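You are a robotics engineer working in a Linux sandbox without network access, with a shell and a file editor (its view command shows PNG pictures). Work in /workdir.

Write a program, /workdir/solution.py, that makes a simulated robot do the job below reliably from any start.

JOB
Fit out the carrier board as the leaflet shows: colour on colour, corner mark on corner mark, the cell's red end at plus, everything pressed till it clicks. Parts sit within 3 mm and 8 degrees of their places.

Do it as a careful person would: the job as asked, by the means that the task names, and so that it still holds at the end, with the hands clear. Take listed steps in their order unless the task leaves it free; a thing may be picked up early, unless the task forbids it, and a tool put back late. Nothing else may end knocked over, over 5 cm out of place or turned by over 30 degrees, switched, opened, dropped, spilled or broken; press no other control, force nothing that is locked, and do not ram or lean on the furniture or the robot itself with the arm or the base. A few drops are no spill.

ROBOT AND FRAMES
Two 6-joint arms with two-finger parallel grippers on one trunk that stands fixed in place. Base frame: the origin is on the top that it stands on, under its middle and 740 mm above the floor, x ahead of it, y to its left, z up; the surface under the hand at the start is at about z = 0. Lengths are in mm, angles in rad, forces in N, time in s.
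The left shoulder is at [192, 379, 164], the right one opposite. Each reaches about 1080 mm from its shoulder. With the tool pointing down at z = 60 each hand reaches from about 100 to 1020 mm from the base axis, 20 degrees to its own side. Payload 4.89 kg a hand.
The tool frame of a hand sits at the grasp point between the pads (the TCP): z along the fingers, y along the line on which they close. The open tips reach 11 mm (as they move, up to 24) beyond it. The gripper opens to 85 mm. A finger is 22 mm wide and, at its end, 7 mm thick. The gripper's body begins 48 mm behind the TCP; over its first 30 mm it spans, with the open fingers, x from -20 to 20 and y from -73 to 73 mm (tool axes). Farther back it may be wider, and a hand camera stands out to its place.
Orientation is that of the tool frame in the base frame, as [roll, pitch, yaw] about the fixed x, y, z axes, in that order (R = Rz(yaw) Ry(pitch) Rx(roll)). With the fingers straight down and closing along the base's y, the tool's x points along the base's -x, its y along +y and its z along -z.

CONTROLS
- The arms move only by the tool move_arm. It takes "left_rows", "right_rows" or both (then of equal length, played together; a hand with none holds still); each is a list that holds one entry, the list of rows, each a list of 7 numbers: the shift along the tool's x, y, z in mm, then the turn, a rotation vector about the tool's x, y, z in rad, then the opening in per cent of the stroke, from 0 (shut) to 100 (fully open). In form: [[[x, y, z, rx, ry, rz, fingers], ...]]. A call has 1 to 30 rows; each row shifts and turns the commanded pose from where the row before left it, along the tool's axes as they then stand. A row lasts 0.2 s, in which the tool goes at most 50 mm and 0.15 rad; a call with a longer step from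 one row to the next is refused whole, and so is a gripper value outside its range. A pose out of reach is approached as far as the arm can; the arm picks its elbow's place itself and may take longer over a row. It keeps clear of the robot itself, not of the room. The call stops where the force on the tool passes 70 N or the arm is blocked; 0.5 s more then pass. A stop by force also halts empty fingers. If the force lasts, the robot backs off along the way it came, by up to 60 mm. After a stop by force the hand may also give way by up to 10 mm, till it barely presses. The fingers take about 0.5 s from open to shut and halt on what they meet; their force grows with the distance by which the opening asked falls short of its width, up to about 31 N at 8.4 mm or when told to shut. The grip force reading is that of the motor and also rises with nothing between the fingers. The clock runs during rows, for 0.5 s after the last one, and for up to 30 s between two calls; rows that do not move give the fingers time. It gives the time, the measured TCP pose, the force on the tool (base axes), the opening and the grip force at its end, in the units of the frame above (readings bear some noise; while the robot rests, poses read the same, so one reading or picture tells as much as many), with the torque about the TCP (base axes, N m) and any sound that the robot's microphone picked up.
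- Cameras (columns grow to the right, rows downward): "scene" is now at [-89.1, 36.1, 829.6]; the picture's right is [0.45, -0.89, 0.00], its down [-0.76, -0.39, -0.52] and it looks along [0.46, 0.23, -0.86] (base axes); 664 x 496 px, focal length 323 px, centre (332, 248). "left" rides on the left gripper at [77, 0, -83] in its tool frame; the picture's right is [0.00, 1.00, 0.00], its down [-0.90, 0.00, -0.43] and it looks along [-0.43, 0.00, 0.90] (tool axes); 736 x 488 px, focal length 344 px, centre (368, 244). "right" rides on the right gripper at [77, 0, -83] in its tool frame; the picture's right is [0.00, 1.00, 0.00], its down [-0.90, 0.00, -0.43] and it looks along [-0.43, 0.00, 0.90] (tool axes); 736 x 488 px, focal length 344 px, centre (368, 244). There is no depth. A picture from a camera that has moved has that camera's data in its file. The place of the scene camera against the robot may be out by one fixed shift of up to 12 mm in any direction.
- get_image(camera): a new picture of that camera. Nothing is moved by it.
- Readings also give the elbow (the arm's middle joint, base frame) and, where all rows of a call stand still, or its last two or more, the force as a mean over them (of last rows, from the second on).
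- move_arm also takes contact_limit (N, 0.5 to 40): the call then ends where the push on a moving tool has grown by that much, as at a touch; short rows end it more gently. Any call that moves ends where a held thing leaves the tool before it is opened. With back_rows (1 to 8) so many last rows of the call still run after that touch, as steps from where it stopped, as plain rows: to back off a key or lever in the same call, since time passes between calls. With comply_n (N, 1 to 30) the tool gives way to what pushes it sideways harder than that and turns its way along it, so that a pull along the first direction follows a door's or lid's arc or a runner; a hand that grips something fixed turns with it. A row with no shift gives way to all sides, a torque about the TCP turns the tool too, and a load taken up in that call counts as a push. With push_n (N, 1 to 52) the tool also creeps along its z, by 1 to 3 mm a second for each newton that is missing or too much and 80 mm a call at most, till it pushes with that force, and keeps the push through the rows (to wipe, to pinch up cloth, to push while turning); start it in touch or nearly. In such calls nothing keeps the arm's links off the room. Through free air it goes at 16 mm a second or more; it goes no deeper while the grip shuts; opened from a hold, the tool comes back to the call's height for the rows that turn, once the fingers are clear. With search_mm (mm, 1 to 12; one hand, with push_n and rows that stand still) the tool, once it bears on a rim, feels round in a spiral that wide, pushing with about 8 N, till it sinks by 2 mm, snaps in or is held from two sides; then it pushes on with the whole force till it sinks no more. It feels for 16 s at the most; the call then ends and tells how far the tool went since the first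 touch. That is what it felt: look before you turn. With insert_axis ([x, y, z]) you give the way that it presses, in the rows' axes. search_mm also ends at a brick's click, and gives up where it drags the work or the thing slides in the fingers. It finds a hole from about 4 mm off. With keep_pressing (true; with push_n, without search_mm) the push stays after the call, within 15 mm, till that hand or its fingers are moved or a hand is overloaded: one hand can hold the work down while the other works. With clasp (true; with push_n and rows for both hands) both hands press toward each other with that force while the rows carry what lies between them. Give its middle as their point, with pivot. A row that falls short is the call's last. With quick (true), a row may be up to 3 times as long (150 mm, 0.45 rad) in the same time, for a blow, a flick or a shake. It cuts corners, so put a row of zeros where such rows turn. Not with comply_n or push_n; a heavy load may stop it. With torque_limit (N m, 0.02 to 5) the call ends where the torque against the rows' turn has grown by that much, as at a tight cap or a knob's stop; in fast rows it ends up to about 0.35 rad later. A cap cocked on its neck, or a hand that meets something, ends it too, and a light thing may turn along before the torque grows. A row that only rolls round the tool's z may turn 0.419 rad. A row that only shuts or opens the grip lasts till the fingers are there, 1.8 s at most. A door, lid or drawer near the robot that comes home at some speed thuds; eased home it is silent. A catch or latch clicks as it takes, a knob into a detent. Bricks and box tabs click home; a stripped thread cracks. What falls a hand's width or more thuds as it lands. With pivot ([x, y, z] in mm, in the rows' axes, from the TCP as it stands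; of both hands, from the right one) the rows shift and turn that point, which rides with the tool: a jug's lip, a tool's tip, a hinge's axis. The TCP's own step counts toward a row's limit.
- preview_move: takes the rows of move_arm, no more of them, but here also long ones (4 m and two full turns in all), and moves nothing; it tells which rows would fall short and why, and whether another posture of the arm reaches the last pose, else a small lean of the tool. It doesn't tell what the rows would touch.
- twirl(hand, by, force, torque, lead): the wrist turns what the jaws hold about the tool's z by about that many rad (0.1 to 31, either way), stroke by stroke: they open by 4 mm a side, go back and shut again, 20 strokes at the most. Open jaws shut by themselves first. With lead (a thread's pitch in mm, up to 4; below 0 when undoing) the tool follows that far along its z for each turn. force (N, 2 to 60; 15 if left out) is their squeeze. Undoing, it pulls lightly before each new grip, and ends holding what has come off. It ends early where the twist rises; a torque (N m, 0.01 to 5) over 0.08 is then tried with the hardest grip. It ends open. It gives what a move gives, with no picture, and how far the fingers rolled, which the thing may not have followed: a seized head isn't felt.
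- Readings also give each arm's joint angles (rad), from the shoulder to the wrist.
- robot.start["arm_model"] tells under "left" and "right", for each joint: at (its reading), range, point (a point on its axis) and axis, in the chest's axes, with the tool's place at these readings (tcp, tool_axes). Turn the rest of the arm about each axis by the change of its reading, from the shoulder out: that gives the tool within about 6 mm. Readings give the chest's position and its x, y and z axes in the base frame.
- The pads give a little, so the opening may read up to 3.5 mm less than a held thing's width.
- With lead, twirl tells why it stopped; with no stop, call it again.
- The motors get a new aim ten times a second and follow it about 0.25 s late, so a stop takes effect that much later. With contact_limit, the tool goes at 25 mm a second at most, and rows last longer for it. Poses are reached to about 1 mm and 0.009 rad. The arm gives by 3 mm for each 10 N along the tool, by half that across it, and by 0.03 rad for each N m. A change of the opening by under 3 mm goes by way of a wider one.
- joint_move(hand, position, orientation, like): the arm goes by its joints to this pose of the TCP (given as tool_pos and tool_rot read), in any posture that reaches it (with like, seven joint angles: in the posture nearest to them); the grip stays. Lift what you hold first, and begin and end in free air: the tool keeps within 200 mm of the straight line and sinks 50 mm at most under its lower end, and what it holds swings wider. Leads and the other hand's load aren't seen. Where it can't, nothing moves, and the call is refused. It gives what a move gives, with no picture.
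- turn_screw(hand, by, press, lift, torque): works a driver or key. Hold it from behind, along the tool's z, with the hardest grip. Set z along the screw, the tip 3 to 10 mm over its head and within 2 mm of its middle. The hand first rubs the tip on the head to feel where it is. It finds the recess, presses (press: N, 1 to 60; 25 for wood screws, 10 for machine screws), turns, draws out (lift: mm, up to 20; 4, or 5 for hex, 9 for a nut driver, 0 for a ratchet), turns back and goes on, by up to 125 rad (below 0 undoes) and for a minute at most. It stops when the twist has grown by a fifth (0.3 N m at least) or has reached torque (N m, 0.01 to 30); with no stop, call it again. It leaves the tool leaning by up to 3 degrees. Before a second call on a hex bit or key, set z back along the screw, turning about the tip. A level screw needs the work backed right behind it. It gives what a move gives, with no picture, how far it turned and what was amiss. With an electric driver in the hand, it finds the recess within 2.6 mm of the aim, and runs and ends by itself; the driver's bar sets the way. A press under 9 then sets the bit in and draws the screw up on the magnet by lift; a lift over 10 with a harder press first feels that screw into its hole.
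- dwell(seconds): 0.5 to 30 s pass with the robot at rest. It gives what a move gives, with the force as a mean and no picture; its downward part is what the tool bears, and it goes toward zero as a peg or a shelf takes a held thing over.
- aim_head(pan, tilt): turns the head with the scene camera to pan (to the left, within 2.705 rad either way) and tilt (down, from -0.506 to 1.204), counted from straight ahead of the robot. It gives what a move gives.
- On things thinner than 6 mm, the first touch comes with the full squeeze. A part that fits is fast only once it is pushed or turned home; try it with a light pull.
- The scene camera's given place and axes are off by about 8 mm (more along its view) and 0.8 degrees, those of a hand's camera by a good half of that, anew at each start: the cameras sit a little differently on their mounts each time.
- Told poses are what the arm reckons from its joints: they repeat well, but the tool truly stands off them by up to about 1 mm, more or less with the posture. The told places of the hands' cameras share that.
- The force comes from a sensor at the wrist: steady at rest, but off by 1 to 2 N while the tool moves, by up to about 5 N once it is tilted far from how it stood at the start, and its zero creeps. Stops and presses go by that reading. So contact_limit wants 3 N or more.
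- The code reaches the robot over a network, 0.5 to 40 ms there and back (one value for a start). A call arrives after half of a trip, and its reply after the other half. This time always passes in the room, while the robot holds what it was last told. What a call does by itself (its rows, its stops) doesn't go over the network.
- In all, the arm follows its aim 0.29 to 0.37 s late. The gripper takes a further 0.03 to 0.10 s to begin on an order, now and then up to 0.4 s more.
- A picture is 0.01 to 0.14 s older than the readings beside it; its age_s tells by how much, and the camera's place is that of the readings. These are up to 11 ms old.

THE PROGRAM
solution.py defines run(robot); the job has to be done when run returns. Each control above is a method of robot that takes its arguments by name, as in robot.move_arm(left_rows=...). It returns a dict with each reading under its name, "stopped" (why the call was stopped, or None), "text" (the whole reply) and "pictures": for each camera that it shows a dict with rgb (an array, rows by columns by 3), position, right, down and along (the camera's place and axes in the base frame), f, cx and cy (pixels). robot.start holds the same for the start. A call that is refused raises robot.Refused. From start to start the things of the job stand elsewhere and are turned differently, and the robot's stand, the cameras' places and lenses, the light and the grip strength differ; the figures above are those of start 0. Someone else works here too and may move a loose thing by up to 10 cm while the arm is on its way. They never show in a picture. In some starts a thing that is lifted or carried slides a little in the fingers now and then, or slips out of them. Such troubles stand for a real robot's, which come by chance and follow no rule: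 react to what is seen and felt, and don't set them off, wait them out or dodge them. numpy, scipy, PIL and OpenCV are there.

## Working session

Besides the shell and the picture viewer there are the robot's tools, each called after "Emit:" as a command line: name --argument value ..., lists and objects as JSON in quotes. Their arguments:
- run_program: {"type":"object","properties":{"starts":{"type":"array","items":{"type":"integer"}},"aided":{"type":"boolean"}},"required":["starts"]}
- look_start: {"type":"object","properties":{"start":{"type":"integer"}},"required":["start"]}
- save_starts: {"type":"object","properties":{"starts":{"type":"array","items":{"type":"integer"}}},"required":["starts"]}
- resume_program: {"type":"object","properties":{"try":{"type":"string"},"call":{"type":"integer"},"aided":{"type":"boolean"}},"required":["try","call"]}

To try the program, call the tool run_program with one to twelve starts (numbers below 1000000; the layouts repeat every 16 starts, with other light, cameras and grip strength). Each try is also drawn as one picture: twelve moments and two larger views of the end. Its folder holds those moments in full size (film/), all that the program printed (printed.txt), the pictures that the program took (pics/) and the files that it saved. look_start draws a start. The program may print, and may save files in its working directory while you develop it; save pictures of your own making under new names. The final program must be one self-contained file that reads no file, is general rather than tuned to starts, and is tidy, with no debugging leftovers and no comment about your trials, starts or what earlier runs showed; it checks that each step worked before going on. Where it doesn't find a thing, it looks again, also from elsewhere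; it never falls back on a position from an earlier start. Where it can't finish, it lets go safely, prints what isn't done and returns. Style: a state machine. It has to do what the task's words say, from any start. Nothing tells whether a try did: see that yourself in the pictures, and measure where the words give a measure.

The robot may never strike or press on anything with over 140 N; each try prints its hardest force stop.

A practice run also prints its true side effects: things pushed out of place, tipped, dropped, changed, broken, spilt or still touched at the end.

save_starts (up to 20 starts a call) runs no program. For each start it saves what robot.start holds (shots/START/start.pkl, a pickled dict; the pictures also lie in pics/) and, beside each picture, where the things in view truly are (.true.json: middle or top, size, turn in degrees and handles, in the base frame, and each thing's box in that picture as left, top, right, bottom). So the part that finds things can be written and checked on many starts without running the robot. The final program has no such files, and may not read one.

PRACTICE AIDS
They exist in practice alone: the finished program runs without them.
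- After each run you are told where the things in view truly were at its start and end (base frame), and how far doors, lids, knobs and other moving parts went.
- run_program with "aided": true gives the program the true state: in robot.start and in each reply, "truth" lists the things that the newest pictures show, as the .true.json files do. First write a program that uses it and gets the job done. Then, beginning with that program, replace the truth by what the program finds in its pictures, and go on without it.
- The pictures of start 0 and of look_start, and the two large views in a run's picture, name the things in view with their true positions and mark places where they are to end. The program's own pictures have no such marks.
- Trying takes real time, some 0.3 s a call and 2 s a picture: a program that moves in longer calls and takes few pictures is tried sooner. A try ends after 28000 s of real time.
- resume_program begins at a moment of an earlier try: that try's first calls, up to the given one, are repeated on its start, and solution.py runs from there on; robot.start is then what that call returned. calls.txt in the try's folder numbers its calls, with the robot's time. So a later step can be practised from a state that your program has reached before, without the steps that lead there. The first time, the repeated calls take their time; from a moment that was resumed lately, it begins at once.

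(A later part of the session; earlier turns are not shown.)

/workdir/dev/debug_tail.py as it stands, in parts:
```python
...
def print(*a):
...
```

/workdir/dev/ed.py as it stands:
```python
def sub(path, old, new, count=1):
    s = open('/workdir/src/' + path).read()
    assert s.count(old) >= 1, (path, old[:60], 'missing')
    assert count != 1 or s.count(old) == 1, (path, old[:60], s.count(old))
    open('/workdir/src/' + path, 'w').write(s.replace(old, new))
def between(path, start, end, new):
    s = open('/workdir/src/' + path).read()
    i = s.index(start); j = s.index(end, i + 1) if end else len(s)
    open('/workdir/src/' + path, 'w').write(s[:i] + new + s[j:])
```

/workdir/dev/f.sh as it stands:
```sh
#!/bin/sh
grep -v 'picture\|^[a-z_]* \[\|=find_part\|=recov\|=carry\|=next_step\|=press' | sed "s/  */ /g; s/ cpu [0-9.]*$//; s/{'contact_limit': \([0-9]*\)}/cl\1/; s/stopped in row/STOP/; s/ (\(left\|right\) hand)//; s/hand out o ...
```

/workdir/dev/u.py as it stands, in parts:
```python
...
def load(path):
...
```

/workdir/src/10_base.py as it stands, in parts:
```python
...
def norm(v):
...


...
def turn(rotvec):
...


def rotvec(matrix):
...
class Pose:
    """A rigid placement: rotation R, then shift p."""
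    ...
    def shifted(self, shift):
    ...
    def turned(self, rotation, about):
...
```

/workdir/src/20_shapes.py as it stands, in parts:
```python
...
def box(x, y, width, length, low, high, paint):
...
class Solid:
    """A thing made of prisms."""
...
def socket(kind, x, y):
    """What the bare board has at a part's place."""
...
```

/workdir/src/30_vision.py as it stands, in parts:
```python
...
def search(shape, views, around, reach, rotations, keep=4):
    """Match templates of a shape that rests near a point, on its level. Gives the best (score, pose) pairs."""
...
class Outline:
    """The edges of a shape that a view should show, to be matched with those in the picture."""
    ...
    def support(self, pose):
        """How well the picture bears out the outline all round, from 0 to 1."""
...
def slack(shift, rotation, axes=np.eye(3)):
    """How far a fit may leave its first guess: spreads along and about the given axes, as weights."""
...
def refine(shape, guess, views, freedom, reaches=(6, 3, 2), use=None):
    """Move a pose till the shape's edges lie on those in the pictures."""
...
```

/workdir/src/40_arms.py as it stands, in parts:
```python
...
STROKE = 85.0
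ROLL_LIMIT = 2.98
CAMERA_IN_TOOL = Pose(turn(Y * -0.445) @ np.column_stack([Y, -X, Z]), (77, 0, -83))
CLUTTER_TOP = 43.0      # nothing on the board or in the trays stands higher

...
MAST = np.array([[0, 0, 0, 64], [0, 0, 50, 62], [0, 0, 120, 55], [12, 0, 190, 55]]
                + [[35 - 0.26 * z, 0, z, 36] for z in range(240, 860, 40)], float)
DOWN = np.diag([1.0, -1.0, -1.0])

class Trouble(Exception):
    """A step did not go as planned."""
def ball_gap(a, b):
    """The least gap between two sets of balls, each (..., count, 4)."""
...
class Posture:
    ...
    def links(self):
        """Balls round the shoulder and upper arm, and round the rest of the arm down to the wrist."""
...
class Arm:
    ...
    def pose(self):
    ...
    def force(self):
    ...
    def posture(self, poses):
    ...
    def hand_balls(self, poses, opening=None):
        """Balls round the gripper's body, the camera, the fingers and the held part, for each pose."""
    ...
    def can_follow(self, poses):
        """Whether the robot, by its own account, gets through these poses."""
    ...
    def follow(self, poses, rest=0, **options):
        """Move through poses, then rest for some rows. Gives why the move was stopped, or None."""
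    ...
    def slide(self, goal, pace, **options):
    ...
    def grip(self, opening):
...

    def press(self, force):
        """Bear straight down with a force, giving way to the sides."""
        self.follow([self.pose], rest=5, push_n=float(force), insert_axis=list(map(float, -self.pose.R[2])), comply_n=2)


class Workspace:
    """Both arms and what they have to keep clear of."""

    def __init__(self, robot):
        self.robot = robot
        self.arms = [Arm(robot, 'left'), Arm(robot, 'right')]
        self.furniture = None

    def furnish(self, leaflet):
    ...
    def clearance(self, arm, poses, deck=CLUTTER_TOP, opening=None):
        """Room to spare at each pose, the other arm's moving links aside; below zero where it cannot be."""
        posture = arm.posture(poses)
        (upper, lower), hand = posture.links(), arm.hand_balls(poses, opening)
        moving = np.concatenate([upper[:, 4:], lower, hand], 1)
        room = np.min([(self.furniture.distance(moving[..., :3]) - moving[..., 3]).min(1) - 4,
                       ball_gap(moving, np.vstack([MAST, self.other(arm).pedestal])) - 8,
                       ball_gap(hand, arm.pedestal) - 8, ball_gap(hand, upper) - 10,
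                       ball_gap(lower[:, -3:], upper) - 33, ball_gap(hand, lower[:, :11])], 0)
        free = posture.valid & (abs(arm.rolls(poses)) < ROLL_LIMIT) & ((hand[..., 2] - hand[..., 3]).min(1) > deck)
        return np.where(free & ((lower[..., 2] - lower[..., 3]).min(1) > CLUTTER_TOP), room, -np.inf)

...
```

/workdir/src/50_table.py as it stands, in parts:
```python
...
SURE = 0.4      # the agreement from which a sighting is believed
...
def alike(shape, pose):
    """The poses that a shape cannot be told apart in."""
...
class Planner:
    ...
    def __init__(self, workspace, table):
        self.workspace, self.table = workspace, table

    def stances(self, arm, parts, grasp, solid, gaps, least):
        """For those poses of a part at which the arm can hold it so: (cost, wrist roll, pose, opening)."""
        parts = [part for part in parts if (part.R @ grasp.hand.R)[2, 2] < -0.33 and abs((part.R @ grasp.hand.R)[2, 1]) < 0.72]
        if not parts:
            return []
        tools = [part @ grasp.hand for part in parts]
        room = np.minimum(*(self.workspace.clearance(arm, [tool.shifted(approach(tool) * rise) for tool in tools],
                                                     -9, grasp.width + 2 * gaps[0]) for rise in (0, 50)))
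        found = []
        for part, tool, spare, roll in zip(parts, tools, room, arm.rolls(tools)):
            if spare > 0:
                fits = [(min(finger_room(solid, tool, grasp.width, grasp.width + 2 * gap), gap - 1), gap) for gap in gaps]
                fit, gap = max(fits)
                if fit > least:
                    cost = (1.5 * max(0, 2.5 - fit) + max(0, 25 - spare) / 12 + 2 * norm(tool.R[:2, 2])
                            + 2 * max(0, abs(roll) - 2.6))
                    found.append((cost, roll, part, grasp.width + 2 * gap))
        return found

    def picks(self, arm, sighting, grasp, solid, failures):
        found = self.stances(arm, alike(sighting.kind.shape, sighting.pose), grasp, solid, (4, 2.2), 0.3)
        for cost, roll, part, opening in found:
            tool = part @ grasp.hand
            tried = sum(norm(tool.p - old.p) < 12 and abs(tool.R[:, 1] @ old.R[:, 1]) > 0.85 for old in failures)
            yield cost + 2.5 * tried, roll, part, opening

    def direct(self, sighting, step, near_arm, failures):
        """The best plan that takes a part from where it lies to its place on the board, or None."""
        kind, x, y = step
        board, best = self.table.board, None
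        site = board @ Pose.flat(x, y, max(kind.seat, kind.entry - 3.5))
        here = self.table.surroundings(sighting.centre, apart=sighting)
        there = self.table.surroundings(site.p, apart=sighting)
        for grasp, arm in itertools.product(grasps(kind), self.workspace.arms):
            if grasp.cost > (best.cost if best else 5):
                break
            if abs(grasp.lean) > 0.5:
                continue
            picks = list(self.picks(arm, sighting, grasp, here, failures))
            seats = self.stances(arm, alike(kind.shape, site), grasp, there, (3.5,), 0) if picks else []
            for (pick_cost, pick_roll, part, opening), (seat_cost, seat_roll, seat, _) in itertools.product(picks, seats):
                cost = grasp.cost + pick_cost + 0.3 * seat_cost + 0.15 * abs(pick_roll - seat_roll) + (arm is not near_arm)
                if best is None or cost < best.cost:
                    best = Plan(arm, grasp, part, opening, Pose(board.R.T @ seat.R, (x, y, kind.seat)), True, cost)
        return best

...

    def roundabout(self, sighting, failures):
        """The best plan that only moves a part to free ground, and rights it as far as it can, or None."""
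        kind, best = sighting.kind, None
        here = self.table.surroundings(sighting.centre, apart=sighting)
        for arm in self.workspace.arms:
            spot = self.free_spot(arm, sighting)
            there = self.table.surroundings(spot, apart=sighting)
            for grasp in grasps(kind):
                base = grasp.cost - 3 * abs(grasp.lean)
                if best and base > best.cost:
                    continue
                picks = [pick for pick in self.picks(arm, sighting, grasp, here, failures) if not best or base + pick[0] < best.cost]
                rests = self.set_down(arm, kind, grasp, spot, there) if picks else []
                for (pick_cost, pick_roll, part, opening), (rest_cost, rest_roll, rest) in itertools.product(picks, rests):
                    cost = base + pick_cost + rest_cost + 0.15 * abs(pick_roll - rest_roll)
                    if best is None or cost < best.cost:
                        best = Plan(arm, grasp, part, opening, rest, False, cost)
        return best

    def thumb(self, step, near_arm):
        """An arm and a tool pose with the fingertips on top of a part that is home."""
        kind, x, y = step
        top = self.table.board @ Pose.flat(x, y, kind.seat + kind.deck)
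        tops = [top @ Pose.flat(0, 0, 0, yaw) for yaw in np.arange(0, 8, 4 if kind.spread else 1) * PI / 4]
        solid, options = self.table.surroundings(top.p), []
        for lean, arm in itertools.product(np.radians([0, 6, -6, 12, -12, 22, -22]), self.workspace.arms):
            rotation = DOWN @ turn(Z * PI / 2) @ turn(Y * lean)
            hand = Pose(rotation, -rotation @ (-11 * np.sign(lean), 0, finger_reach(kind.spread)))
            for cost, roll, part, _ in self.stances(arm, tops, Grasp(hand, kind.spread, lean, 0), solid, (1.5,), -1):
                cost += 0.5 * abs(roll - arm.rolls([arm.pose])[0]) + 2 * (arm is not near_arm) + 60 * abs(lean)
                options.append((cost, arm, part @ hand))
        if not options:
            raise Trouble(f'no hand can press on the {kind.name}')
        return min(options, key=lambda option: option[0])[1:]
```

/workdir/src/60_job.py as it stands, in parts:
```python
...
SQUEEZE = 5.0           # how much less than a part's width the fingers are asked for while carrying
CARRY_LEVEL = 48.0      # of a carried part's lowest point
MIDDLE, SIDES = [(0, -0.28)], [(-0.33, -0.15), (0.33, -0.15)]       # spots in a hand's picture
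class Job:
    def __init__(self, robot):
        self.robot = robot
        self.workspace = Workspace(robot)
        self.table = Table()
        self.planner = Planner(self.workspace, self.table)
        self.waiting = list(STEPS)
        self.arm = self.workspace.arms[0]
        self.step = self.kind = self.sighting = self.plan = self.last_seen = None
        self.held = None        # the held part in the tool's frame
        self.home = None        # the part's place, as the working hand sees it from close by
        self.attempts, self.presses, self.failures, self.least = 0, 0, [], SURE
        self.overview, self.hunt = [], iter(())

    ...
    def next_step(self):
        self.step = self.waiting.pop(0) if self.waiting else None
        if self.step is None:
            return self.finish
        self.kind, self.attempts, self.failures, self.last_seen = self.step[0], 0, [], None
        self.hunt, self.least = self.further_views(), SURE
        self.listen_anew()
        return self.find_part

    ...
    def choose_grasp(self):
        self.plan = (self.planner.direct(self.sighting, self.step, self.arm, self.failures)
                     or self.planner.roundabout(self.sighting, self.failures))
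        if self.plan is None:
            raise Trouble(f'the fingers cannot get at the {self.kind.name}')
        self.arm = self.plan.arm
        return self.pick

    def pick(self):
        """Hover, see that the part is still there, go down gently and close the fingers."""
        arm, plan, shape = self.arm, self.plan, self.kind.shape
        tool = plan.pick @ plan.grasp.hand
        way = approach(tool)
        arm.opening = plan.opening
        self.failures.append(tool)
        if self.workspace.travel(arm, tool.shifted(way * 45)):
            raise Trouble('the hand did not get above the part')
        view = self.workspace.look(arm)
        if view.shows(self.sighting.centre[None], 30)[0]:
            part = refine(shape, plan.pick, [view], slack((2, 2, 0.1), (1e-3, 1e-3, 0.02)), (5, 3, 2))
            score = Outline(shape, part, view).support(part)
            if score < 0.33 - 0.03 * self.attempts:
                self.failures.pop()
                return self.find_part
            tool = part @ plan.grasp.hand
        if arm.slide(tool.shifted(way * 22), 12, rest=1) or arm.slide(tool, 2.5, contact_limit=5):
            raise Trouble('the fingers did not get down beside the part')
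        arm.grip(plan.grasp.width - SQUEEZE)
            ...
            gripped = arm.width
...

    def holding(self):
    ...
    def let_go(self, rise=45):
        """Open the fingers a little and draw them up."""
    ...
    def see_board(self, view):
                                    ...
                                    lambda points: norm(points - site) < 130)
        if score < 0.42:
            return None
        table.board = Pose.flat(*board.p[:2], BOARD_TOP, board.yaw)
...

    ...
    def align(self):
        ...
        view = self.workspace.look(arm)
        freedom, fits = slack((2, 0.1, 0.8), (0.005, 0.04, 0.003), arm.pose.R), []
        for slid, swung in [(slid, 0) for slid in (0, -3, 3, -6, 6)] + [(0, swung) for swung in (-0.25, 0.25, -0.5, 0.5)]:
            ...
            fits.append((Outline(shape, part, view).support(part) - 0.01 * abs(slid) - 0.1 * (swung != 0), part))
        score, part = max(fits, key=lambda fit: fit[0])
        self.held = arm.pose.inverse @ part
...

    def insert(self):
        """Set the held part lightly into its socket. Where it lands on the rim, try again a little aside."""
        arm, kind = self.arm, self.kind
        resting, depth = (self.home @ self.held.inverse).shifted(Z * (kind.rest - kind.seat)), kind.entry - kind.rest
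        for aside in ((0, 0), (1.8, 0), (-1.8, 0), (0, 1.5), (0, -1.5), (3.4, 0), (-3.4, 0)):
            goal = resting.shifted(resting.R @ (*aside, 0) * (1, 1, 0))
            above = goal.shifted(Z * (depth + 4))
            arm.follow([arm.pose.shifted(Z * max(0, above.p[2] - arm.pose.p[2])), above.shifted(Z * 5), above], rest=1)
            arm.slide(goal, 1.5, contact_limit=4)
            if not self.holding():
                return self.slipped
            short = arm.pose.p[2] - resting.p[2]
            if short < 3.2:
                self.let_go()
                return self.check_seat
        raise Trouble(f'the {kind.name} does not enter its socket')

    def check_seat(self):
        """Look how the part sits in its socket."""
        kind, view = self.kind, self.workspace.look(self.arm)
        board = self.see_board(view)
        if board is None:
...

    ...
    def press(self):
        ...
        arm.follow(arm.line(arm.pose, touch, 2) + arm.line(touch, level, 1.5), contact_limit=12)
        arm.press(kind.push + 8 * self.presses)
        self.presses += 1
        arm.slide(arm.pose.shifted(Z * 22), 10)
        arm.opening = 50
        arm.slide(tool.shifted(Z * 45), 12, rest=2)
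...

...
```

```bash
cd /workdir; cat > dev/fitbody.py <<'EOF'
import sys,re;sys.path.insert(0,'/workdir/dev')
from lib import *
import collections
out=pickle.load(open('runs/020_start3/probe.pkl','rb'))
class R: start=pickle.load(open('shots/3/start.pkl','rb'))
ws=Workspace(R);arm=ws.arms[0];ws.furniture = Solid([box(0,0,1,1,5000,5001,'white')])
F=[];Yv=[];why=collections.Counter();P=[]
for text,poses in out:
    m=re.search(r'fall short: row (\d+)',text);w=re.search(r'\(row \d+: ([^;]*);',text);why[w and w.group(1)]+=1
    i=int(m.group(1))-1 if m else 30
    if i<9 or (w and 'body' not in w.group(1)): continue
    poses=[Pose(*p) for p in poses[8:i+1]]
    po=arm.posture(poses);up,lo=po.links();hand=arm.hand_balls(poses,22)
    f=np.array([ws.clearance(arm,poses,-99,22),ball_gap(lo[:,:3],MAST),ball_gap(up,MAST),ball_gap(lo[:,3:],MAST),ball_gap(hand,MAST),ball_gap(lo[:,-3:],up),ball_gap(hand,arm.pedestal),ball_gap(hand,up),ball_gap(hand,lo[:,:11]),po.stretch,*lo[:,0,:3].T]).T
    F.append(f);Yv+= [0]*(len(poses)-1)+[int(i<30)];P+=poses
F=np.vstack(F);Yv=np.array(Yv);print(why)
np.set_printoptions(precision=0,suppress=True,linewidth=160)
print('ok pct1',np.percentile(F[Yv==0],0.3,0));B=F[Yv==1];print(len(B),'missed',(B[:,0]>0).sum(),(B[:,0]>10).sum(),'overcautious',(F[Yv==0,0]<0).sum())
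M=B[B[:,0]>0];print(M[np.argsort(-M[:,0])][::max(1,len(M)//28)])
EOF
python dev/fitbody.py
```

```text
Counter({"the arm would meet the robot's body": 661, None: 439})
ok pct1 [  nan  -25.   -3.   -0.  -10.   39.    5.   -9.   42.  154. -328.   51.  355.]
655 missed 240 62 overcautious 1485
[[  34.  194.  297.  223.  514.   67.   64.   52.   93.  156.  309.  223.  484.]
 [  17.  130.  153.  286.  282.  106.   70.   27.   96.  282. -204.  208.  461.]
 [  15.  184.  275.  209.  483.   99.   65.   25.   87.  265.  192.  237.  554.]
 [  14.  120.  146.  270.  365.   69.   24.   24.   78.  195.  -54.  221.  552.]
 [  13.  278.  166.  153.  183.   46.   22.   42.   80.  166. -172.  381.  549.]
 [  12.   48.  175.   76.  475.   84.   63.   22.   94.  232.  235.   65.  380.]
 [  11.  177.  297.  205.  478.   86.   56.   21.   92.  239.  371.  166.  368.]
 [  10.  324.  297.  329.  506.   85.   62.   20.  109.  240.  386.  346.  466.]
 [  10.  114.  142.  278.  296.   84.   33.   20.   57.  248. -139.  218.  514.]
 [   9.   25.   52.  180.  325.   83.   63.   19.  114.  244.  -95.  133.  475.]
 [   9.  206.  297.  235.  492.   87.   43.   19.   85.  259.  347.  206.  438.]
 [   9.   93.  178.  117.  452.   93.   51.   19.   96.  258.  149.  143.  508.]
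 [   8.   39.   69.   73.  417.   95.   45.   18.   59.  271.   56.   91.  472.]
 [   8.   65.   93.  229.  318.   80.   65.   18.  113.  233. -165.  152.  448.]
 [   7.  176.  147.  239.  206.   65.   24.   17.   86.  203. -126.  283.  551.]
 [   7.  192.  297.  220.  471.   62.   22.   17.   75.  187.  262.  250.  529.]
 [   6.  109.  127.  147.  415.   71.   59.   16.   94.  222.   65.  151.  525.]
 [   6.  255.  297.  275.  517.   70.   69.   16.  106.  206.  400.  251.  408.]
 [   5.  184.  147.  265.  256.   98.   40.   15.   97.  281. -154.  288.  538.]
 [   5.  390.  193.  111.  115.   83.   60.   15.   90.  239. -218.  484.  513.]
 [   5.  351.  149.  211.  196.   82.   57.   15.  111.  247. -342.  368.  361.]
 [   5.  128.  154.  155.  424.   87.   29.   15.   50.  262.   92.  163.  533.]
 [   4.  315.  152.  222.  173.   93.   20.   14.   81.  273. -280.  377.  456.]
 [   3.  198.  147.  265.  242.   89.   29.   13.   51.  268. -174.  297.  529.]
 [   3.  304.  155.  191.  127.   84.   61.   13.  100.  248. -249.  383.  490.]
 [   3.  159.  288.  188.  505.   54.   57.   13.   96.  179.  305.  171.  449.]
 [   2.  493.  182.  177.  125.   84.   46.   12.  108.  263. -326.  542.  362.]
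 [   2.  113.  235.  139.  473.   68.   48.   12.   88.  212.  211.  160.  500.]
 [   1.   90.  110.  190.  371.   78.   42.   11.  101.  237.    3.  169.  534.]
 [   1.  138.  154.  275.  288.   68.   44.   11.   81.  207. -119.  245.  539.]]
numpy/lib/_function_base_impl.py:4671: RuntimeWarning: invalid value encountered in subtract
  diff_b_a = subtract(b, a)
```

```bash
cd /workdir; cat >> dev/fitbody.py <<'EOF'
if len(sys.argv)>1:
  po=arm.posture(P);up,lo=po.links();Rm=np.array([p.R for p in P]);pp=np.array([p.p for p in P])
  bad=Yv==1;covered=(F[:,0]<0)
  for it in range(4):
    best=None
    for x,y,z in itertools.product((-40,-20,0,20,50,80),(0,20,40,60),range(-180,10,15)):
        c=np.stack([pp+Rm@(x,s*y,z) for s in (-1,1)],1);b=np.concatenate([c,0*c[...,:1]],-1)
        for nm,part in (('sh',up[:,:4]),('arm',up[:,4:]),('both',up)):
            g=ball_gap(b,part)
            r=np.percentile(g[~bad&~covered],1.5);gain=((g<r)&bad&~covered).sum()
            if best is None or gain>best[0]: best=(gain,x,y,z,nm,round(r),g<r)
    covered|=best[-1];print(best[:-1],'left',(bad&~covered).sum())
EOF
python dev/fitbody.py 1 2>&1 | tail -4
```

```text
(np.int64(147), 0, 40, -30, 'arm', 64) left 93
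(np.int64(39), 0, 40, -45, 'arm', 71) left 54
(np.int64(31), 0, 40, 0, 'sh', 31) left 23
(np.int64(11), -20, 20, -90, 'sh', 66) left 12
```

```bash
cd /workdir; cat > /tmp/e.py <<'EOF'
import sys; sys.path.insert(0,'/workdir/dev')
from ed import *
A='40_arms.py';S='20_shapes.py';T='50_table.py';J='60_job.py'
between(A,"    def press(self","class Workspace",'''    def press(self, force, **options):
        """Bear straight down with a force, then ease off."""
        self.follow([Pose(self.pose.R, self.aim)], rest=5, push_n=float(force),
                    insert_axis=list(map(float, -self.pose.R[2])), **options)
        self.aim = self.pose.p - Z * GIVE * max(0, self.force[2])
        self.follow([self.pose], rest=1)


''')
sub(A,"ROLL_LIMIT = 2.98\n","ROLL_LIMIT = 2.98\nGIVE = 0.35             # of the arm, for each newton with which it presses\n")
sub(A,'''        moving = np.concatenate([upper[:, 4:], lower, hand], 1)
''','''        moving = np.concatenate([upper[:, 4:], lower, hand], 1)
        guard = np.array([np.column_stack([pose(HAND_GUARD[:, :3]), HAND_GUARD[:, 3]]) for pose in poses])
''')
sub(A,'''                       ball_gap(lower[:, -3:], upper) - 33, ball_gap''','''                       ball_gap(guard, upper[:, 4:]), ball_gap(guard, upper[:, :4]) + 28,
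                       ball_gap(lower[:, -3:], upper) - 35, ball_gap''')
sub(A,"DOWN = np.diag","# The robot itself keeps these balls, in the tool's frame, off its upper arm.\nHAND_GUARD = np.array([[0, -40, -35, 67], [0, 40, -35, 67]], float)\nDOWN = np.diag")
# failures live in the planner
sub(T,'''        self.workspace, self.table = workspace, table
''','''        self.workspace, self.table = workspace, table
        self.tried = []     # the tool poses in which the present part has been taken or set in so far

    def staleness(self, tool):
        """A cost for being like what has been tried before."""
        cost = 0
        for old in self.tried:
            gap, angle = norm(tool.p - old.p), norm(rotvec(old.R.T @ tool.R))
            cost += 2 * (gap < 12 and abs(tool.R[:, 1] @ old.R[:, 1]) > 0.85)
            cost += 3 * np.exp(-(gap / 8) ** 2 - (angle / 0.2) ** 2)
        return cost
''')
sub(T,"+ 2 * max(0, abs(roll) - 2.6))","+ 2 * max(0, abs(roll) - 2.6) + self.staleness(tool))")
between(T,"    def picks(","    def direct(",'''    def picks(self, arm, sighting, grasp, solid):
        return self.stances(arm, alike(sighting.kind.shape, sighting.pose), grasp, solid, (4, 2.2), 0.3)

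''')
sub(T,"near_arm, failures):","near_arm):")
sub(T,"list(self.picks(arm, sighting, grasp, here, failures))","self.picks(arm, sighting, grasp, here)")
sub(T,"def roundabout(self, sighting, failures)","def roundabout(self, sighting)")
sub(T,"self.picks(arm, sighting, grasp, here, failures)","self.picks(arm, sighting, grasp, here)")
sub(T,"max(kind.seat, kind.entry - 3.5))","kind.rest - 0.5)")
sub(J,"self.attempts, self.presses, self.failures, self.least = 0, 0, [], SURE","self.attempts, self.presses, self.least = 0, 0, SURE")
sub(J,"self.attempts, self.failures, self.last_seen","self.attempts, self.planner.tried, self.last_seen")
sub(J,'''(self.planner.direct(self.sighting, self.step, self.arm, self.failures)
                     or self.planner.roundabout(self.sighting, self.failures))''',"self.planner.direct(self.sighting, self.step, self.arm) or self.planner.roundabout(self.sighting)")
sub(J,"self.failures.append(tool)","self.planner.tried.append(tool)")
sub(J,"self.failures.pop()","self.planner.tried.pop()")
sub(J,"        if score < 0.42:\n            return None","        if score < (0.25 if norm(board((*self.step[1:], 0)) - site) < 3 else 0.42):\n            return None")
between(J,"        freedom, fits = slack((2, 0.1, 0.8)","        score, part = max(fits",'''        swings = () if shape.axis is Z else (-0.25, 0.25, -0.5, 0.5)
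        freedom, fits = slack((2, 0.1, 0.1), (0.005, 0.02 if swings else 0.003, 0.003), arm.pose.R), []
        for slid, swung in [(slid, 0) for slid in (0, -3, 3, -6, 6)] + [(0, swung) for swung in swings]:
            guess = self.held.turned(turn(Y * swung), self.held(Z * self.kind.hold)).shifted(X * slid)
            part = refine(shape, arm.pose @ guess, [view], freedom)
            fits.append((Outline(shape, part, view).support(part) - 0.015 * abs(slid) - 0.15 * (swung != 0), part))
''')
between(J,"    def insert(self)","    def check_seat",'''    def insert(self):
        """Set the held part into its socket. A round one, or one that lands on the rim, feels its way in."""
        arm, kind = self.arm, self.kind
        resting = (self.home @ self.held.inverse).shifted(Z * (kind.rest - kind.seat))
        above = resting.shifted(Z * (kind.entry - kind.rest + 4))
        self.planner.tried.append(resting)
        if not arm.can_follow([above, resting]) or arm.follow([above.shifted(Z * 5), above], rest=1):
            raise Trouble(f'the {arm.side} arm does not get down to the socket')
        arm.slide(resting, 1.5, contact_limit=4)
        if self.holding() and (kind.shape.axis is Z or arm.pose.p[2] > resting.p[2] + ENTERED):
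            arm.grip(0)
            arm.press(min(kind.push, 15), search_mm=3)
        if not self.holding():
            return self.slipped
        short = arm.pose.p[2] - resting.p[2]
        if short > ENTERED and not arm.clicked:
            raise Trouble(f'the {kind.name} does not enter its socket')
        self.let_go()
        return self.check_seat

''')
sub(J,"CARRY_LEVEL = 48.0 ","ENTERED = 3.2           # how far above its resting level a part may stop and yet be in its socket\nCARRY_LEVEL = 48.0 ")
sub(J,"arm.press(kind.push + 8 * self.presses)","arm.press(kind.push + 8 * self.presses, comply_n=2)")
sub(J,"        arm.slide(arm.pose.shifted(Z * 22), 10)\n","        arm.slide(arm.pose.shifted(Z * 16), 10)\n")
EOF
python /tmp/e.py; python dev/fitbody.py 2>&1 | sed -n 3,9p; grep -B12 -m1 'cannot make way' runs/019_start5/log.txt | dev/f.sh | tail -9; grep ' r n' runs/019_start5/log.txt | awk '$1<515' | tail -1;  grep -A30 '^ *522' runs/019_start5/log.txt | dev/f.sh | head -12
```

```text
Counter({"the arm would meet the robot's body": 661, None: 439})
ok pct1 [  nan  -25.   -3.   -0.  -10.   39.    5.   -9.   42.  154. -328.   51.  355.]
655 missed 75 6 overcautious 1907
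[[  32.  194.  297.  223.  514.   67.   64.   52.   93.  156.  309.  223.  484.]
 [  15.  294.  161.  169.  177.   52.   26.   25.   90.  187. -207.  389.  526.]
 [  13.  222.  152.  196.  237.   71.   25.   23.   72.  198. -139.  328.  558.]
 [  10.   95.  114.  244.  346.  108.   18.   22.   79.  296. -213.  145.  394.]
 511 l n6 [ 238.3 -223.3 85.2] F [ 0.1 -0.7 -0.1] w50.0/50.0 g0 
 514 l n29 [ 271.8 -338.5 85. ] F [-0.3 -0.4 -0.2] w50.0/50.0 g0 
 =inspect blue cap:0.76<[ 243.7 -284.1 3.4] y-14.4 t0.0> ERR [-0.3 0.9 -0.6] yaw 0.0 tt 0
 =choose_grasp left direct cost 1.0 w14.0 open 22.0 lean 0 [ 4. 0. -4.5] <[ 94. -62. 4.4] y-30.0 t0.0>
 =pick
PRINT pick: the right arm cannot make way
   486 r n13 [ 502.8 -232.6  223.1] F [ 0.5 -0.5 -0.4] w49.6/50.0 g0 
 =inspect blue cap:0.73<[ 243.9 -284. 3.6] y2.1 t0.0> ERR [-0.1 1. -0.4] yaw 0.0 tt 0
 =choose_grasp left direct cost 3.4 w14.0 open 22.0 lean 0 [ 4. 0. -4.5] <[ 94. -62. 4.4] y-30.0 t0.0>
 =pick
PRINT pick: the right arm cannot make way
 523 l n1 [ 272.1 -229.9 84.7] F [-0.1 -0.6 -0.3] w22.0/22.0 g0 
 525 l n3 [ 272. -230. 84.7] F [-0.2 -0.7 -0.1] w22.0/22.0 g0 
 528 l n5 [ 272.2 -338.4 85.1] F [ 0.4 -0.5 -0.2] w22.0/22.0 g0 
 =inspect blue cap:0.75<[ 244. -284. 3.1] y8.3 t0.0> ERR [ 0. 1. -0.9] yaw 0.0 tt 0
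 =choose_grasp left direct cost 7.1 w14.0 open 22.0 lean 0 [ 7.5 0. -4.5] <[ 94. -62. 4.4] y-60.0 t0.0>
 531 l n4 [ 251.7 -282.6 75.6] F [-0.2 -0.8 -0.3] w22.0/22.0 g0 
 533 l n3 [ 251.7 -283.1 52.1] F [ 0. -0.3 0. ] w22.0/22.0 g0 
 534 l n9 [ 251.7 -283. 30.8] F [-0.3 -0.6 0. ] w22.0/22.0 g0 cl5
```

```bash
cd /workdir && ls && wc -l src/* && cat build.sh && cat src/40_arms.py
```

```text
__pycache__
build.sh
dev
pics
runs
shots
solution.py
src
start0
  109 src/10_base.py
  309 src/20_shapes.py
  293 src/30_vision.py
  332 src/40_arms.py
  396 src/50_table.py
  460 src/60_job.py
 1899 total
#!/bin/sh
# usage: build.sh [final | hookfile]
cd /workdir
cat src/[0-9]*.py > solution.py
if [ "$1" != final ]; then
  if [ -n "$1" ]; then sed "/^#HOOK/r $1" dev/debug_tail.py >> solution.py; else cat dev/debug_tail.py >> solution.py; fi
fi
python -m py_compile solution.py && wc -l solution.py
# ---------------------------------------------------------------------------------------------
# The arms
# ---------------------------------------------------------------------------------------------

SHOULDER_HEIGHT, UPPER_ARM, FOREARM, WRIST_LINK, TOOL_LENGTH = 164.0, 425.0, 392.2, 100.0, 242.0
UPPER_ARM_SIDE, FOREARM_SIDE, TOOL_SIDE = 138.0, 7.0, 134.0     # inward from the plane through the base's axis
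STROKE = 85.0
ROLL_LIMIT = 2.98
GIVE = 0.35             # of the arm, for each newton with which it presses
CAMERA_IN_TOOL = Pose(turn(Y * -0.445) @ np.column_stack([Y, -X, Z]), (77, 0, -83))
CLUTTER_TOP = 43.0      # nothing on the board or in the trays stands higher

# The robot is modelled as balls (x, y, z, radius); these are the head's mast.
MAST = np.array([[0, 0, 0, 64], [0, 0, 50, 62], [0, 0, 120, 55], [12, 0, 190, 55]]
                + [[35 - 0.26 * z, 0, z, 36] for z in range(240, 860, 40)], float)
# The robot itself keeps these balls, in the tool's frame, off its upper arm.
HAND_GUARD = np.array([[0, -40, -35, 67], [0, 40, -35, 67]], float)
DOWN = np.diag([1.0, -1.0, -1.0])


class Trouble(Exception):
    """A step did not go as planned."""


def ball_gap(a, b):
    """The least gap between two sets of balls, each (..., count, 4)."""
    a, b = a[..., :, None, :], b[..., None, :, :]
    return (norm(a[..., :3] - b[..., :3]) - a[..., 3] - b[..., 3]).min((-1, -2))


def behind_balls(eye, points, balls):
    """Which points the balls hide from the eye."""
    sight, centres = points - eye, balls[:, :3] - eye
    along = np.clip(unit(sight) @ centres.T, 0, norm(sight)[..., None])
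    nearest = dot(centres, centres) - 2 * along * (unit(sight) @ centres.T) + along ** 2
    return (nearest < balls[:, 3] ** 2).any(-1)


class Posture:
    """How an arm stands, elbow up, for a batch of TCP places and directions of the fingers."""

    def __init__(self, arm, places, directions):
        self.arm, self.places, self.directions = arm, places, directions
        self.wrist = places - TOOL_LENGTH * directions
        east, north, _ = (self.wrist - arm.shoulder).T
        radius = np.maximum(np.hypot(east, north), TOOL_SIDE + 1)
        self.heading = wrap(np.arctan2(north, east) + arm.sign * np.arcsin(TOOL_SIDE / radius))
        ahead = np.column_stack([np.cos(self.heading), np.sin(self.heading), 0 * radius])
        self.inward = arm.sign * np.cross(ahead, Z)
        self.link = unit(arm.sign * np.cross(self.inward, directions))
        self.knuckle = self.wrist - WRIST_LINK * self.link - TOOL_SIDE * self.inward
        out, up = dot(self.knuckle - arm.shoulder, ahead), self.knuckle[:, 2] - SHOULDER_HEIGHT
        self.stretch = np.hypot(out, up)
        cosine = (UPPER_ARM ** 2 + self.stretch ** 2 - FOREARM ** 2) / (2 * UPPER_ARM * self.stretch)
        rake = np.arctan2(out, up) - np.arccos(np.clip(cosine, -1, 1))
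        self.elbow = arm.shoulder + UPPER_ARM * (np.sin(rake)[:, None] * ahead + np.cos(rake)[:, None] * Z)
        self.valid = ((radius > 165) & (abs(self.heading) < 2.9) & (self.stretch > 156) & (self.stretch < 808)
                      & (rake > -1.5) & (abs(dot(self.inward, directions)) < 0.9))

    def rolls(self, rotations):
        """The last joint's angles for these orientations of the tool."""
        x = rotations[:, :, 0]
        return np.arctan2(dot(x, np.cross(self.link, self.directions)), -dot(x, self.link))

    def rotations(self, rolls):
        x = np.sin(rolls)[:, None] * np.cross(self.link, self.directions) - np.cos(rolls)[:, None] * self.link
        return np.stack([x, np.cross(self.directions, x), self.directions], -1)

    def links(self):
        """Balls round the shoulder and upper arm, and round the rest of the arm down to the wrist."""
        def chain(a, a_side, b, b_side, count, radius):
            share = np.linspace(0, 1, count)[:, None]
            centres = (a + a_side * self.inward)[:, None] * (1 - share) + (b + b_side * self.inward)[:, None] * share
            return np.concatenate([centres, np.full((*centres.shape[:2], 1), radius)], -1)

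        shoulder, elbow, knuckle, wrist = self.arm.shoulder, self.elbow, self.knuckle, self.wrist
        upper = [chain(shoulder, 0, shoulder, 150, 4, 72), chain(shoulder, UPPER_ARM_SIDE, elbow, UPPER_ARM_SIDE, 9, 56)]
        lower = [chain(elbow, 150, elbow, 0, 3, 72), chain(elbow, FOREARM_SIDE, knuckle, FOREARM_SIDE, 8, 50),
                 chain(knuckle, 0, knuckle, TOOL_SIDE, 3, 56), chain(wrist, 0, wrist + 90 * self.directions, 0, 3, 54)]
        return np.concatenate(upper, 1), np.concatenate(lower, 1)


class Arm:
    """One arm with its hand and camera."""

    def __init__(self, robot, side):
        self.robot, self.side, self.reading = robot, side, robot.start
        self.sign = 1 if side == 'left' else -1
        self.shoulder = np.append(robot.start['arm_model'][side]['point'][0][:2], SHOULDER_HEIGHT)
        self.pedestal = np.array([[*self.shoulder[:2], z, 82] for z in (0, 55, 110, 165)])
        self.lens = Lens()
        self.opening = STROKE           # the opening asked for
        self.load = np.zeros((0, 3))    # corners of the held part, in the tool's frame
        self.aim = self.pose.p          # where the TCP has been told to be; it follows that in steps of 1 mm
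        self.clicked = False

    @property
    def pose(self):
        angles = self.reading[self.side + '_tool_rot']
        return Pose(Rotation.from_euler('xyz', angles).as_matrix(), self.reading[self.side + '_tool_pos'])

    @property
    def force(self):
        return np.array(self.reading[self.side + '_force'])

    @property
    def width(self):
        return self.reading[self.side + '_grip_width']

    def posture(self, poses):
        return Posture(self, np.array([pose.p for pose in poses]), np.array([pose.R[:, 2] for pose in poses]))

    def rolls(self, poses):
        return self.posture(poses).rolls(np.array([pose.R for pose in poses]))

    def hand_balls(self, poses, opening=None):
        """Balls round the gripper's body, the camera, the fingers and the held part, for each pose."""
        opening = max(self.opening, self.width) if opening is None else opening
        tip, half = finger_reach(min(opening, STROKE)), opening / 2
        balls = [(0, 0, -120, 46), (0, 0, -85, 44), (82, 0, -94, 34), (55, 0, -130, 25)]
        for side in (-1, 1):
            balls += [(0, side * 48, -62, 30), (0, side * (half + 20), tip - 60, 28),
                      (0, side * (half + 7), tip - 35, 16), (0, side * (half + 6), tip - 14, 15)]
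        balls = np.array(balls + [(*corner, 0) for corner in self.load], float)
        return np.array([np.column_stack([pose(balls[:, :3]), balls[:, 3]]) for pose in poses])

    def balls(self, poses):
        return np.concatenate([*self.posture(poses).links(), self.hand_balls(poses)], 1)

    def line(self, start, end, pace):
        """Poses along a straight move, at most pace mm apart, that do not roll the wrist through its stop."""
        rolls, lean = self.rolls([start, end]), rotvec(swing(start.R[:, 2], end.R[:, 2]))
        swept = np.ptp(rolls) + norm(lean) + 1.5 * np.ptp(self.posture([start, end]).heading)
        count = int(max(norm(end.p - start.p) / pace, swept / 0.135)) + 1
        share = np.arange(1, count + 1)[:, None] / count
        posture = Posture(self, start.p + share * (end.p - start.p), turn(share * lean) @ start.R[:, 2])
        return list(map(Pose, posture.rotations(rolls[0] + share[:, 0] * (rolls[1] - rolls[0])), posture.places))

    def rows(self, poses):
        """The rows of move_arm that lead from the present pose through the given ones."""
        rows, before = [], Pose(self.pose.R, self.aim)
        for pose in poses:
            spin = rotvec(before.R.T @ pose.R)
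            count = int(norm(spin) / 0.149) + 1
            for k in range(count):
                shift = (pose.p - before.p) / count @ before.R @ turn(spin * k / count)
                rows.append([*map(float, shift), *map(float, spin / count), float(self.opening / STROKE * 100)])
            before = pose
        return rows

    def can_follow(self, poses):
        """Whether the robot, by its own account, gets through these poses."""
        rows, before = [], self.pose
        for pose in poses[::-1][::len(poses) // 30 + 1][::-1]:
            step = before.inverse @ pose
            rows.append([*map(float, step.p), *map(float, rotvec(step.R)), float(self.opening / STROKE * 100)])
            before = pose
        return 'fall short' not in self.robot.preview_move(**{self.side + '_rows': [rows]})['text']

    def follow(self, poses, rest=0, **options):
        """Move through poses, then rest for some rows. Gives why the move was stopped, or None."""
        rows, stopped = self.rows(poses + poses[-1:] * rest), None
        while rows and not stopped:
            self.reading, rows = self.robot.move_arm(**{self.side + '_rows': [rows[:30]]}, **options), rows[30:]
            self.clicked |= 'snap' in self.reading['text']
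            stopped = self.reading['stopped'] or ('out of reach' if 'out of reach' in self.reading['text'] else None)
        off = self.pose.p - poses[-1].p
        self.aim = poses[-1].p + off * (1 if stopped or norm(off) > 1.3 else 0.35)
        return stopped

    def slide(self, goal, pace, **options):
        return self.follow(self.line(self.pose, goal, pace), **options)

    def grip(self, opening):
        self.opening = float(np.clip(opening, 0, STROKE))
        self.follow([Pose(self.pose.R, self.aim)], rest=2)

    def press(self, force, **options):
        """Bear straight down with a force, then ease off."""
        self.follow([Pose(self.pose.R, self.aim)], rest=5, push_n=float(force),
                    insert_axis=list(map(float, -self.pose.R[2])), **options)
        self.aim = self.pose.p - Z * GIVE * max(0, self.force[2])
        self.follow([self.pose], rest=1)


class Workspace:
    """Both arms and what they have to keep clear of."""

    def __init__(self, robot):
        self.robot = robot
        self.arms = [Arm(robot, 'left'), Arm(robot, 'right')]
        self.furniture = None

    def furnish(self, leaflet):
        self.furniture = Solid([prism.placed(leaflet) for prism in (EASEL, *WALLS)])

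    def other(self, arm):
        return self.arms[arm is self.arms[0]]

    def clearance(self, arm, poses, deck=CLUTTER_TOP, opening=None):
        """Room to spare at each pose, the other arm's moving links aside; below zero where it cannot be."""
        posture = arm.posture(poses)
        (upper, lower), hand = posture.links(), arm.hand_balls(poses, opening)
        moving = np.concatenate([upper[:, 4:], lower, hand], 1)
        guard = np.array([np.column_stack([pose(HAND_GUARD[:, :3]), HAND_GUARD[:, 3]]) for pose in poses])
        room = np.min([(self.furniture.distance(moving[..., :3]) - moving[..., 3]).min(1) - 4,
                       ball_gap(moving, np.vstack([MAST, self.other(arm).pedestal])) - 8,
                       ball_gap(hand, arm.pedestal) - 8, ball_gap(hand, upper) - 10,
                       ball_gap(guard, upper[:, 4:]), ball_gap(guard, upper[:, :4]) + 28,
                       ball_gap(lower[:, -3:], upper) - 35, ball_gap(hand, lower[:, :11])], 0)
        free = posture.valid & (abs(arm.rolls(poses)) < ROLL_LIMIT) & ((hand[..., 2] - hand[..., 3]).min(1) > deck)
        return np.where(free & ((lower[..., 2] - lower[..., 3]).min(1) > CLUTTER_TOP), room, -np.inf)

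    def routes(self, arm, goal, pace, obstacle=None):
        """Clear paths to a pose: the straight one, then detours that have room, the shorter ones first."""
        start = arm.pose
        hands = arm.hand_balls([start, goal])
        shortfall = np.maximum(0, CLUTTER_TOP + 2 - (hands[..., 2] - hands[..., 3]).min(1))
        first, last = start.shifted(Z * shortfall[0]), goal.shifted(Z * shortfall[1])

        def room(poses):
            spare = self.clearance(arm, poses)
            return spare if obstacle is None else np.minimum(spare, ball_gap(arm.balls(poses), obstacle) - 15)

        at_ends = np.nan_to_num(room([first, last]), neginf=0)
        for corners in self.detours(arm, first, last):
            path = [pose for a, b in itertools.pairwise([first, *corners, last]) for pose in arm.line(a, b, pace)]
            leeway = np.minimum(*(spare - 4 + 0.08 * norm(np.array([pose.p for pose in path]) - end.p)
                                  for spare, end in zip(at_ends, (first, last))))
            if (room(path) >= np.minimum(leeway, 10)).all():
                yield ((arm.line(start, first, pace) if shortfall[0] else []) + path
                       + (arm.line(last, goal, pace) if shortfall[1] else []))

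    @staticmethod
    def detours(arm, first, last):
        """Lists of poses to go by, the shorter ways first. At a corner the wrist makes its whole turn."""
        yield []
        span = np.array([-400, -250, -130, -50, 0, 50, 130, 250, 400])
        spots = np.vstack([(grid(span, span, rise) + hub).reshape(-1, 3) for rise in (0, 40, 150, 320)
                           for hub in (first.p, (first.p + last.p) / 2, last.p)])
        length = norm(spots - first.p) + norm(spots - last.p) + (4 if len(arm.load) else 0.2) * spots[:, 2]
        directions, rolls = np.array([first.R[:, 2], last.R[:, 2]]), arm.rolls([first, last])
        for spot in spots[np.argsort(length)]:
            posture = Posture(arm, np.array([spot, spot]), directions)
            if posture.valid.all():
                yield [Pose(rotation, spot) for rotation in posture.rotations(rolls)]

    def park(self, arm, keep_off):
        """Swing an arm outward, to where it is well clear of the given balls."""
        headings = arm.sign * np.arange(-1.6, 2.7, 0.2)
        places = np.array([arm.shoulder + (radius * np.cos(heading), radius * np.sin(heading), rise)
                           for heading in headings for radius in (340, 480) for rise in (60, 220)])
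        posture = Posture(arm, places, np.tile(-Z, (len(places), 1)))
        poses = list(map(Pose, posture.rotations(np.full(len(places), np.clip(arm.rolls([arm.pose]), -2, 2))), places))
        gap = np.array([ball_gap(balls, keep_off) for balls in arm.balls(poses)])
        cost = abs(arm.sign * posture.heading - 1.2) - np.minimum(gap, 80) / 40 + places[:, 2] / 1000
        usable = (gap > 20) & (self.clearance(arm, poses) > 15)
        other = self.other(arm)
        for index in [index for index in np.argsort(cost) if usable[index]][:6]:
            paths = itertools.islice(self.routes(arm, poses[index], 45, other.balls([other.pose])[0]), 0, 40, 4)
            path = next(filter(arm.can_follow, paths), None)
            if path and not arm.follow(path):
                return
        raise Trouble(f'the {arm.side} arm cannot make way')

    def make_way(self, arm, poses, sight=None):
        """See that the other arm is clear of this one at all these poses, and of its line of sight."""
        swept = arm.balls(poses[::-2]).reshape(-1, 4)
        if sight is not None:
            beam = np.linspace(poses[-1](CAMERA_IN_TOOL.p), sight, 10)
            swept = np.vstack([swept, np.column_stack([beam, np.zeros(10)])])
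        other = self.other(arm)
        if ball_gap(swept, other.balls([other.pose])[0]) < 18:
            self.park(other, swept)

    def travel(self, arm, goal, pace=45, sight=None):
        """Bring a hand to a pose through free air. Gives why it was stopped, or None."""
        for path in itertools.islice(self.routes(arm, goal, pace), 0, 48, 4):
            self.make_way(arm, path, sight)
            if arm.can_follow(path):
                return arm.follow(path, rest=2)
        raise Trouble(f'the {arm.side} arm finds no clear way')

    def viewpoints(self, arm, target, distance, spots):
        """Tool poses that show the target at one of these spots of the hand's picture, and a cost for each."""
        outward = unit((target - arm.shoulder) * (1, 1, 0))
        in_tool = CAMERA_IN_TOOL(unit(np.column_stack([spots, np.ones(len(spots))])) * distance)
        rotations = [swing(-Z, unit(lean * outward - Z)) @ turn(Z * step * PI / 8) @ DOWN
                     for lean in (0, -0.35, 0.35, 0.8) for step in range(16)]
        poses = [Pose(rotation, target - rotation @ offset) for rotation in rotations for offset in in_tool]
        room = self.clearance(arm, poses)
        cost = 0.25 * abs(arm.rolls(poses) - arm.rolls([arm.pose])) + np.maximum(0, 30 - room) / 20
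        fixed = np.vstack([MAST] + [each.pedestal for each in self.arms])
        options = []
        for pose, spare, price, links in zip(poses, room, cost, np.concatenate(arm.posture(poses).links(), 1)):
            beam = np.linspace(target + Z * 10, pose(CAMERA_IN_TOOL.p), 8)[1:]
            if (spare > 6 and ball_gap(np.column_stack([beam, np.zeros(7)]), np.vstack([fixed, links])) > 15
                    and self.furniture.distance(beam).min() > 5):
                options.append((price + 3 * norm(pose.R[:2, 2]) + norm(pose.p - arm.pose.p) / 1000, pose))
        return options

    def view(self, picture, lens, arm=None):
        """A picture as a View that knows what the robot hides in it."""
        view = View(picture, lens)
        height, width = view.hidden.shape
        eye = view.camera.p
        ground = view.ground(grid(np.arange(1.5, width, 4), np.arange(1.5, height, 4))[..., :2], 0)
        balls = [MAST] + [each.pedestal for each in self.arms]
        balls += [np.concatenate(each.posture([each.pose]).links(), 1)[0] if each is arm else each.balls([each.pose])[0]
                  for each in self.arms]
        balls = np.vstack(balls) * (1, 1, 1, 0.92)
        hidden = behind_balls(eye, ground, balls[norm(balls[:, :3] - eye) > balls[:, 3] + (0 if arm else 150)])
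        if arm:
            opening = round(arm.width)
            hidden |= hand_shape(opening, opening).cast(arm.pose.local(eye), arm.pose.local(ground))[1] != BACKGROUND
        view.hidden = cv2.resize(hidden.astype(np.uint8), (width, height), interpolation=cv2.INTER_NEAREST)
        return view

    def look(self, arm):
        return self.view(self.robot.get_image(camera=arm.side)['pictures'][arm.side], arm.lens, arm)

    def look_from(self, arm, options, target):
        """Take a picture from the cheapest of the viewpoints that the arm gets to."""
        for _, pose in sorted(options, key=lambda option: option[0])[:30:6]:
            try:
                if not self.travel(arm, pose, sight=target):
                    return self.look(arm)
            except Trouble:
                continue
        raise Trouble(f'the {arm.side} camera finds no place to look from')
```

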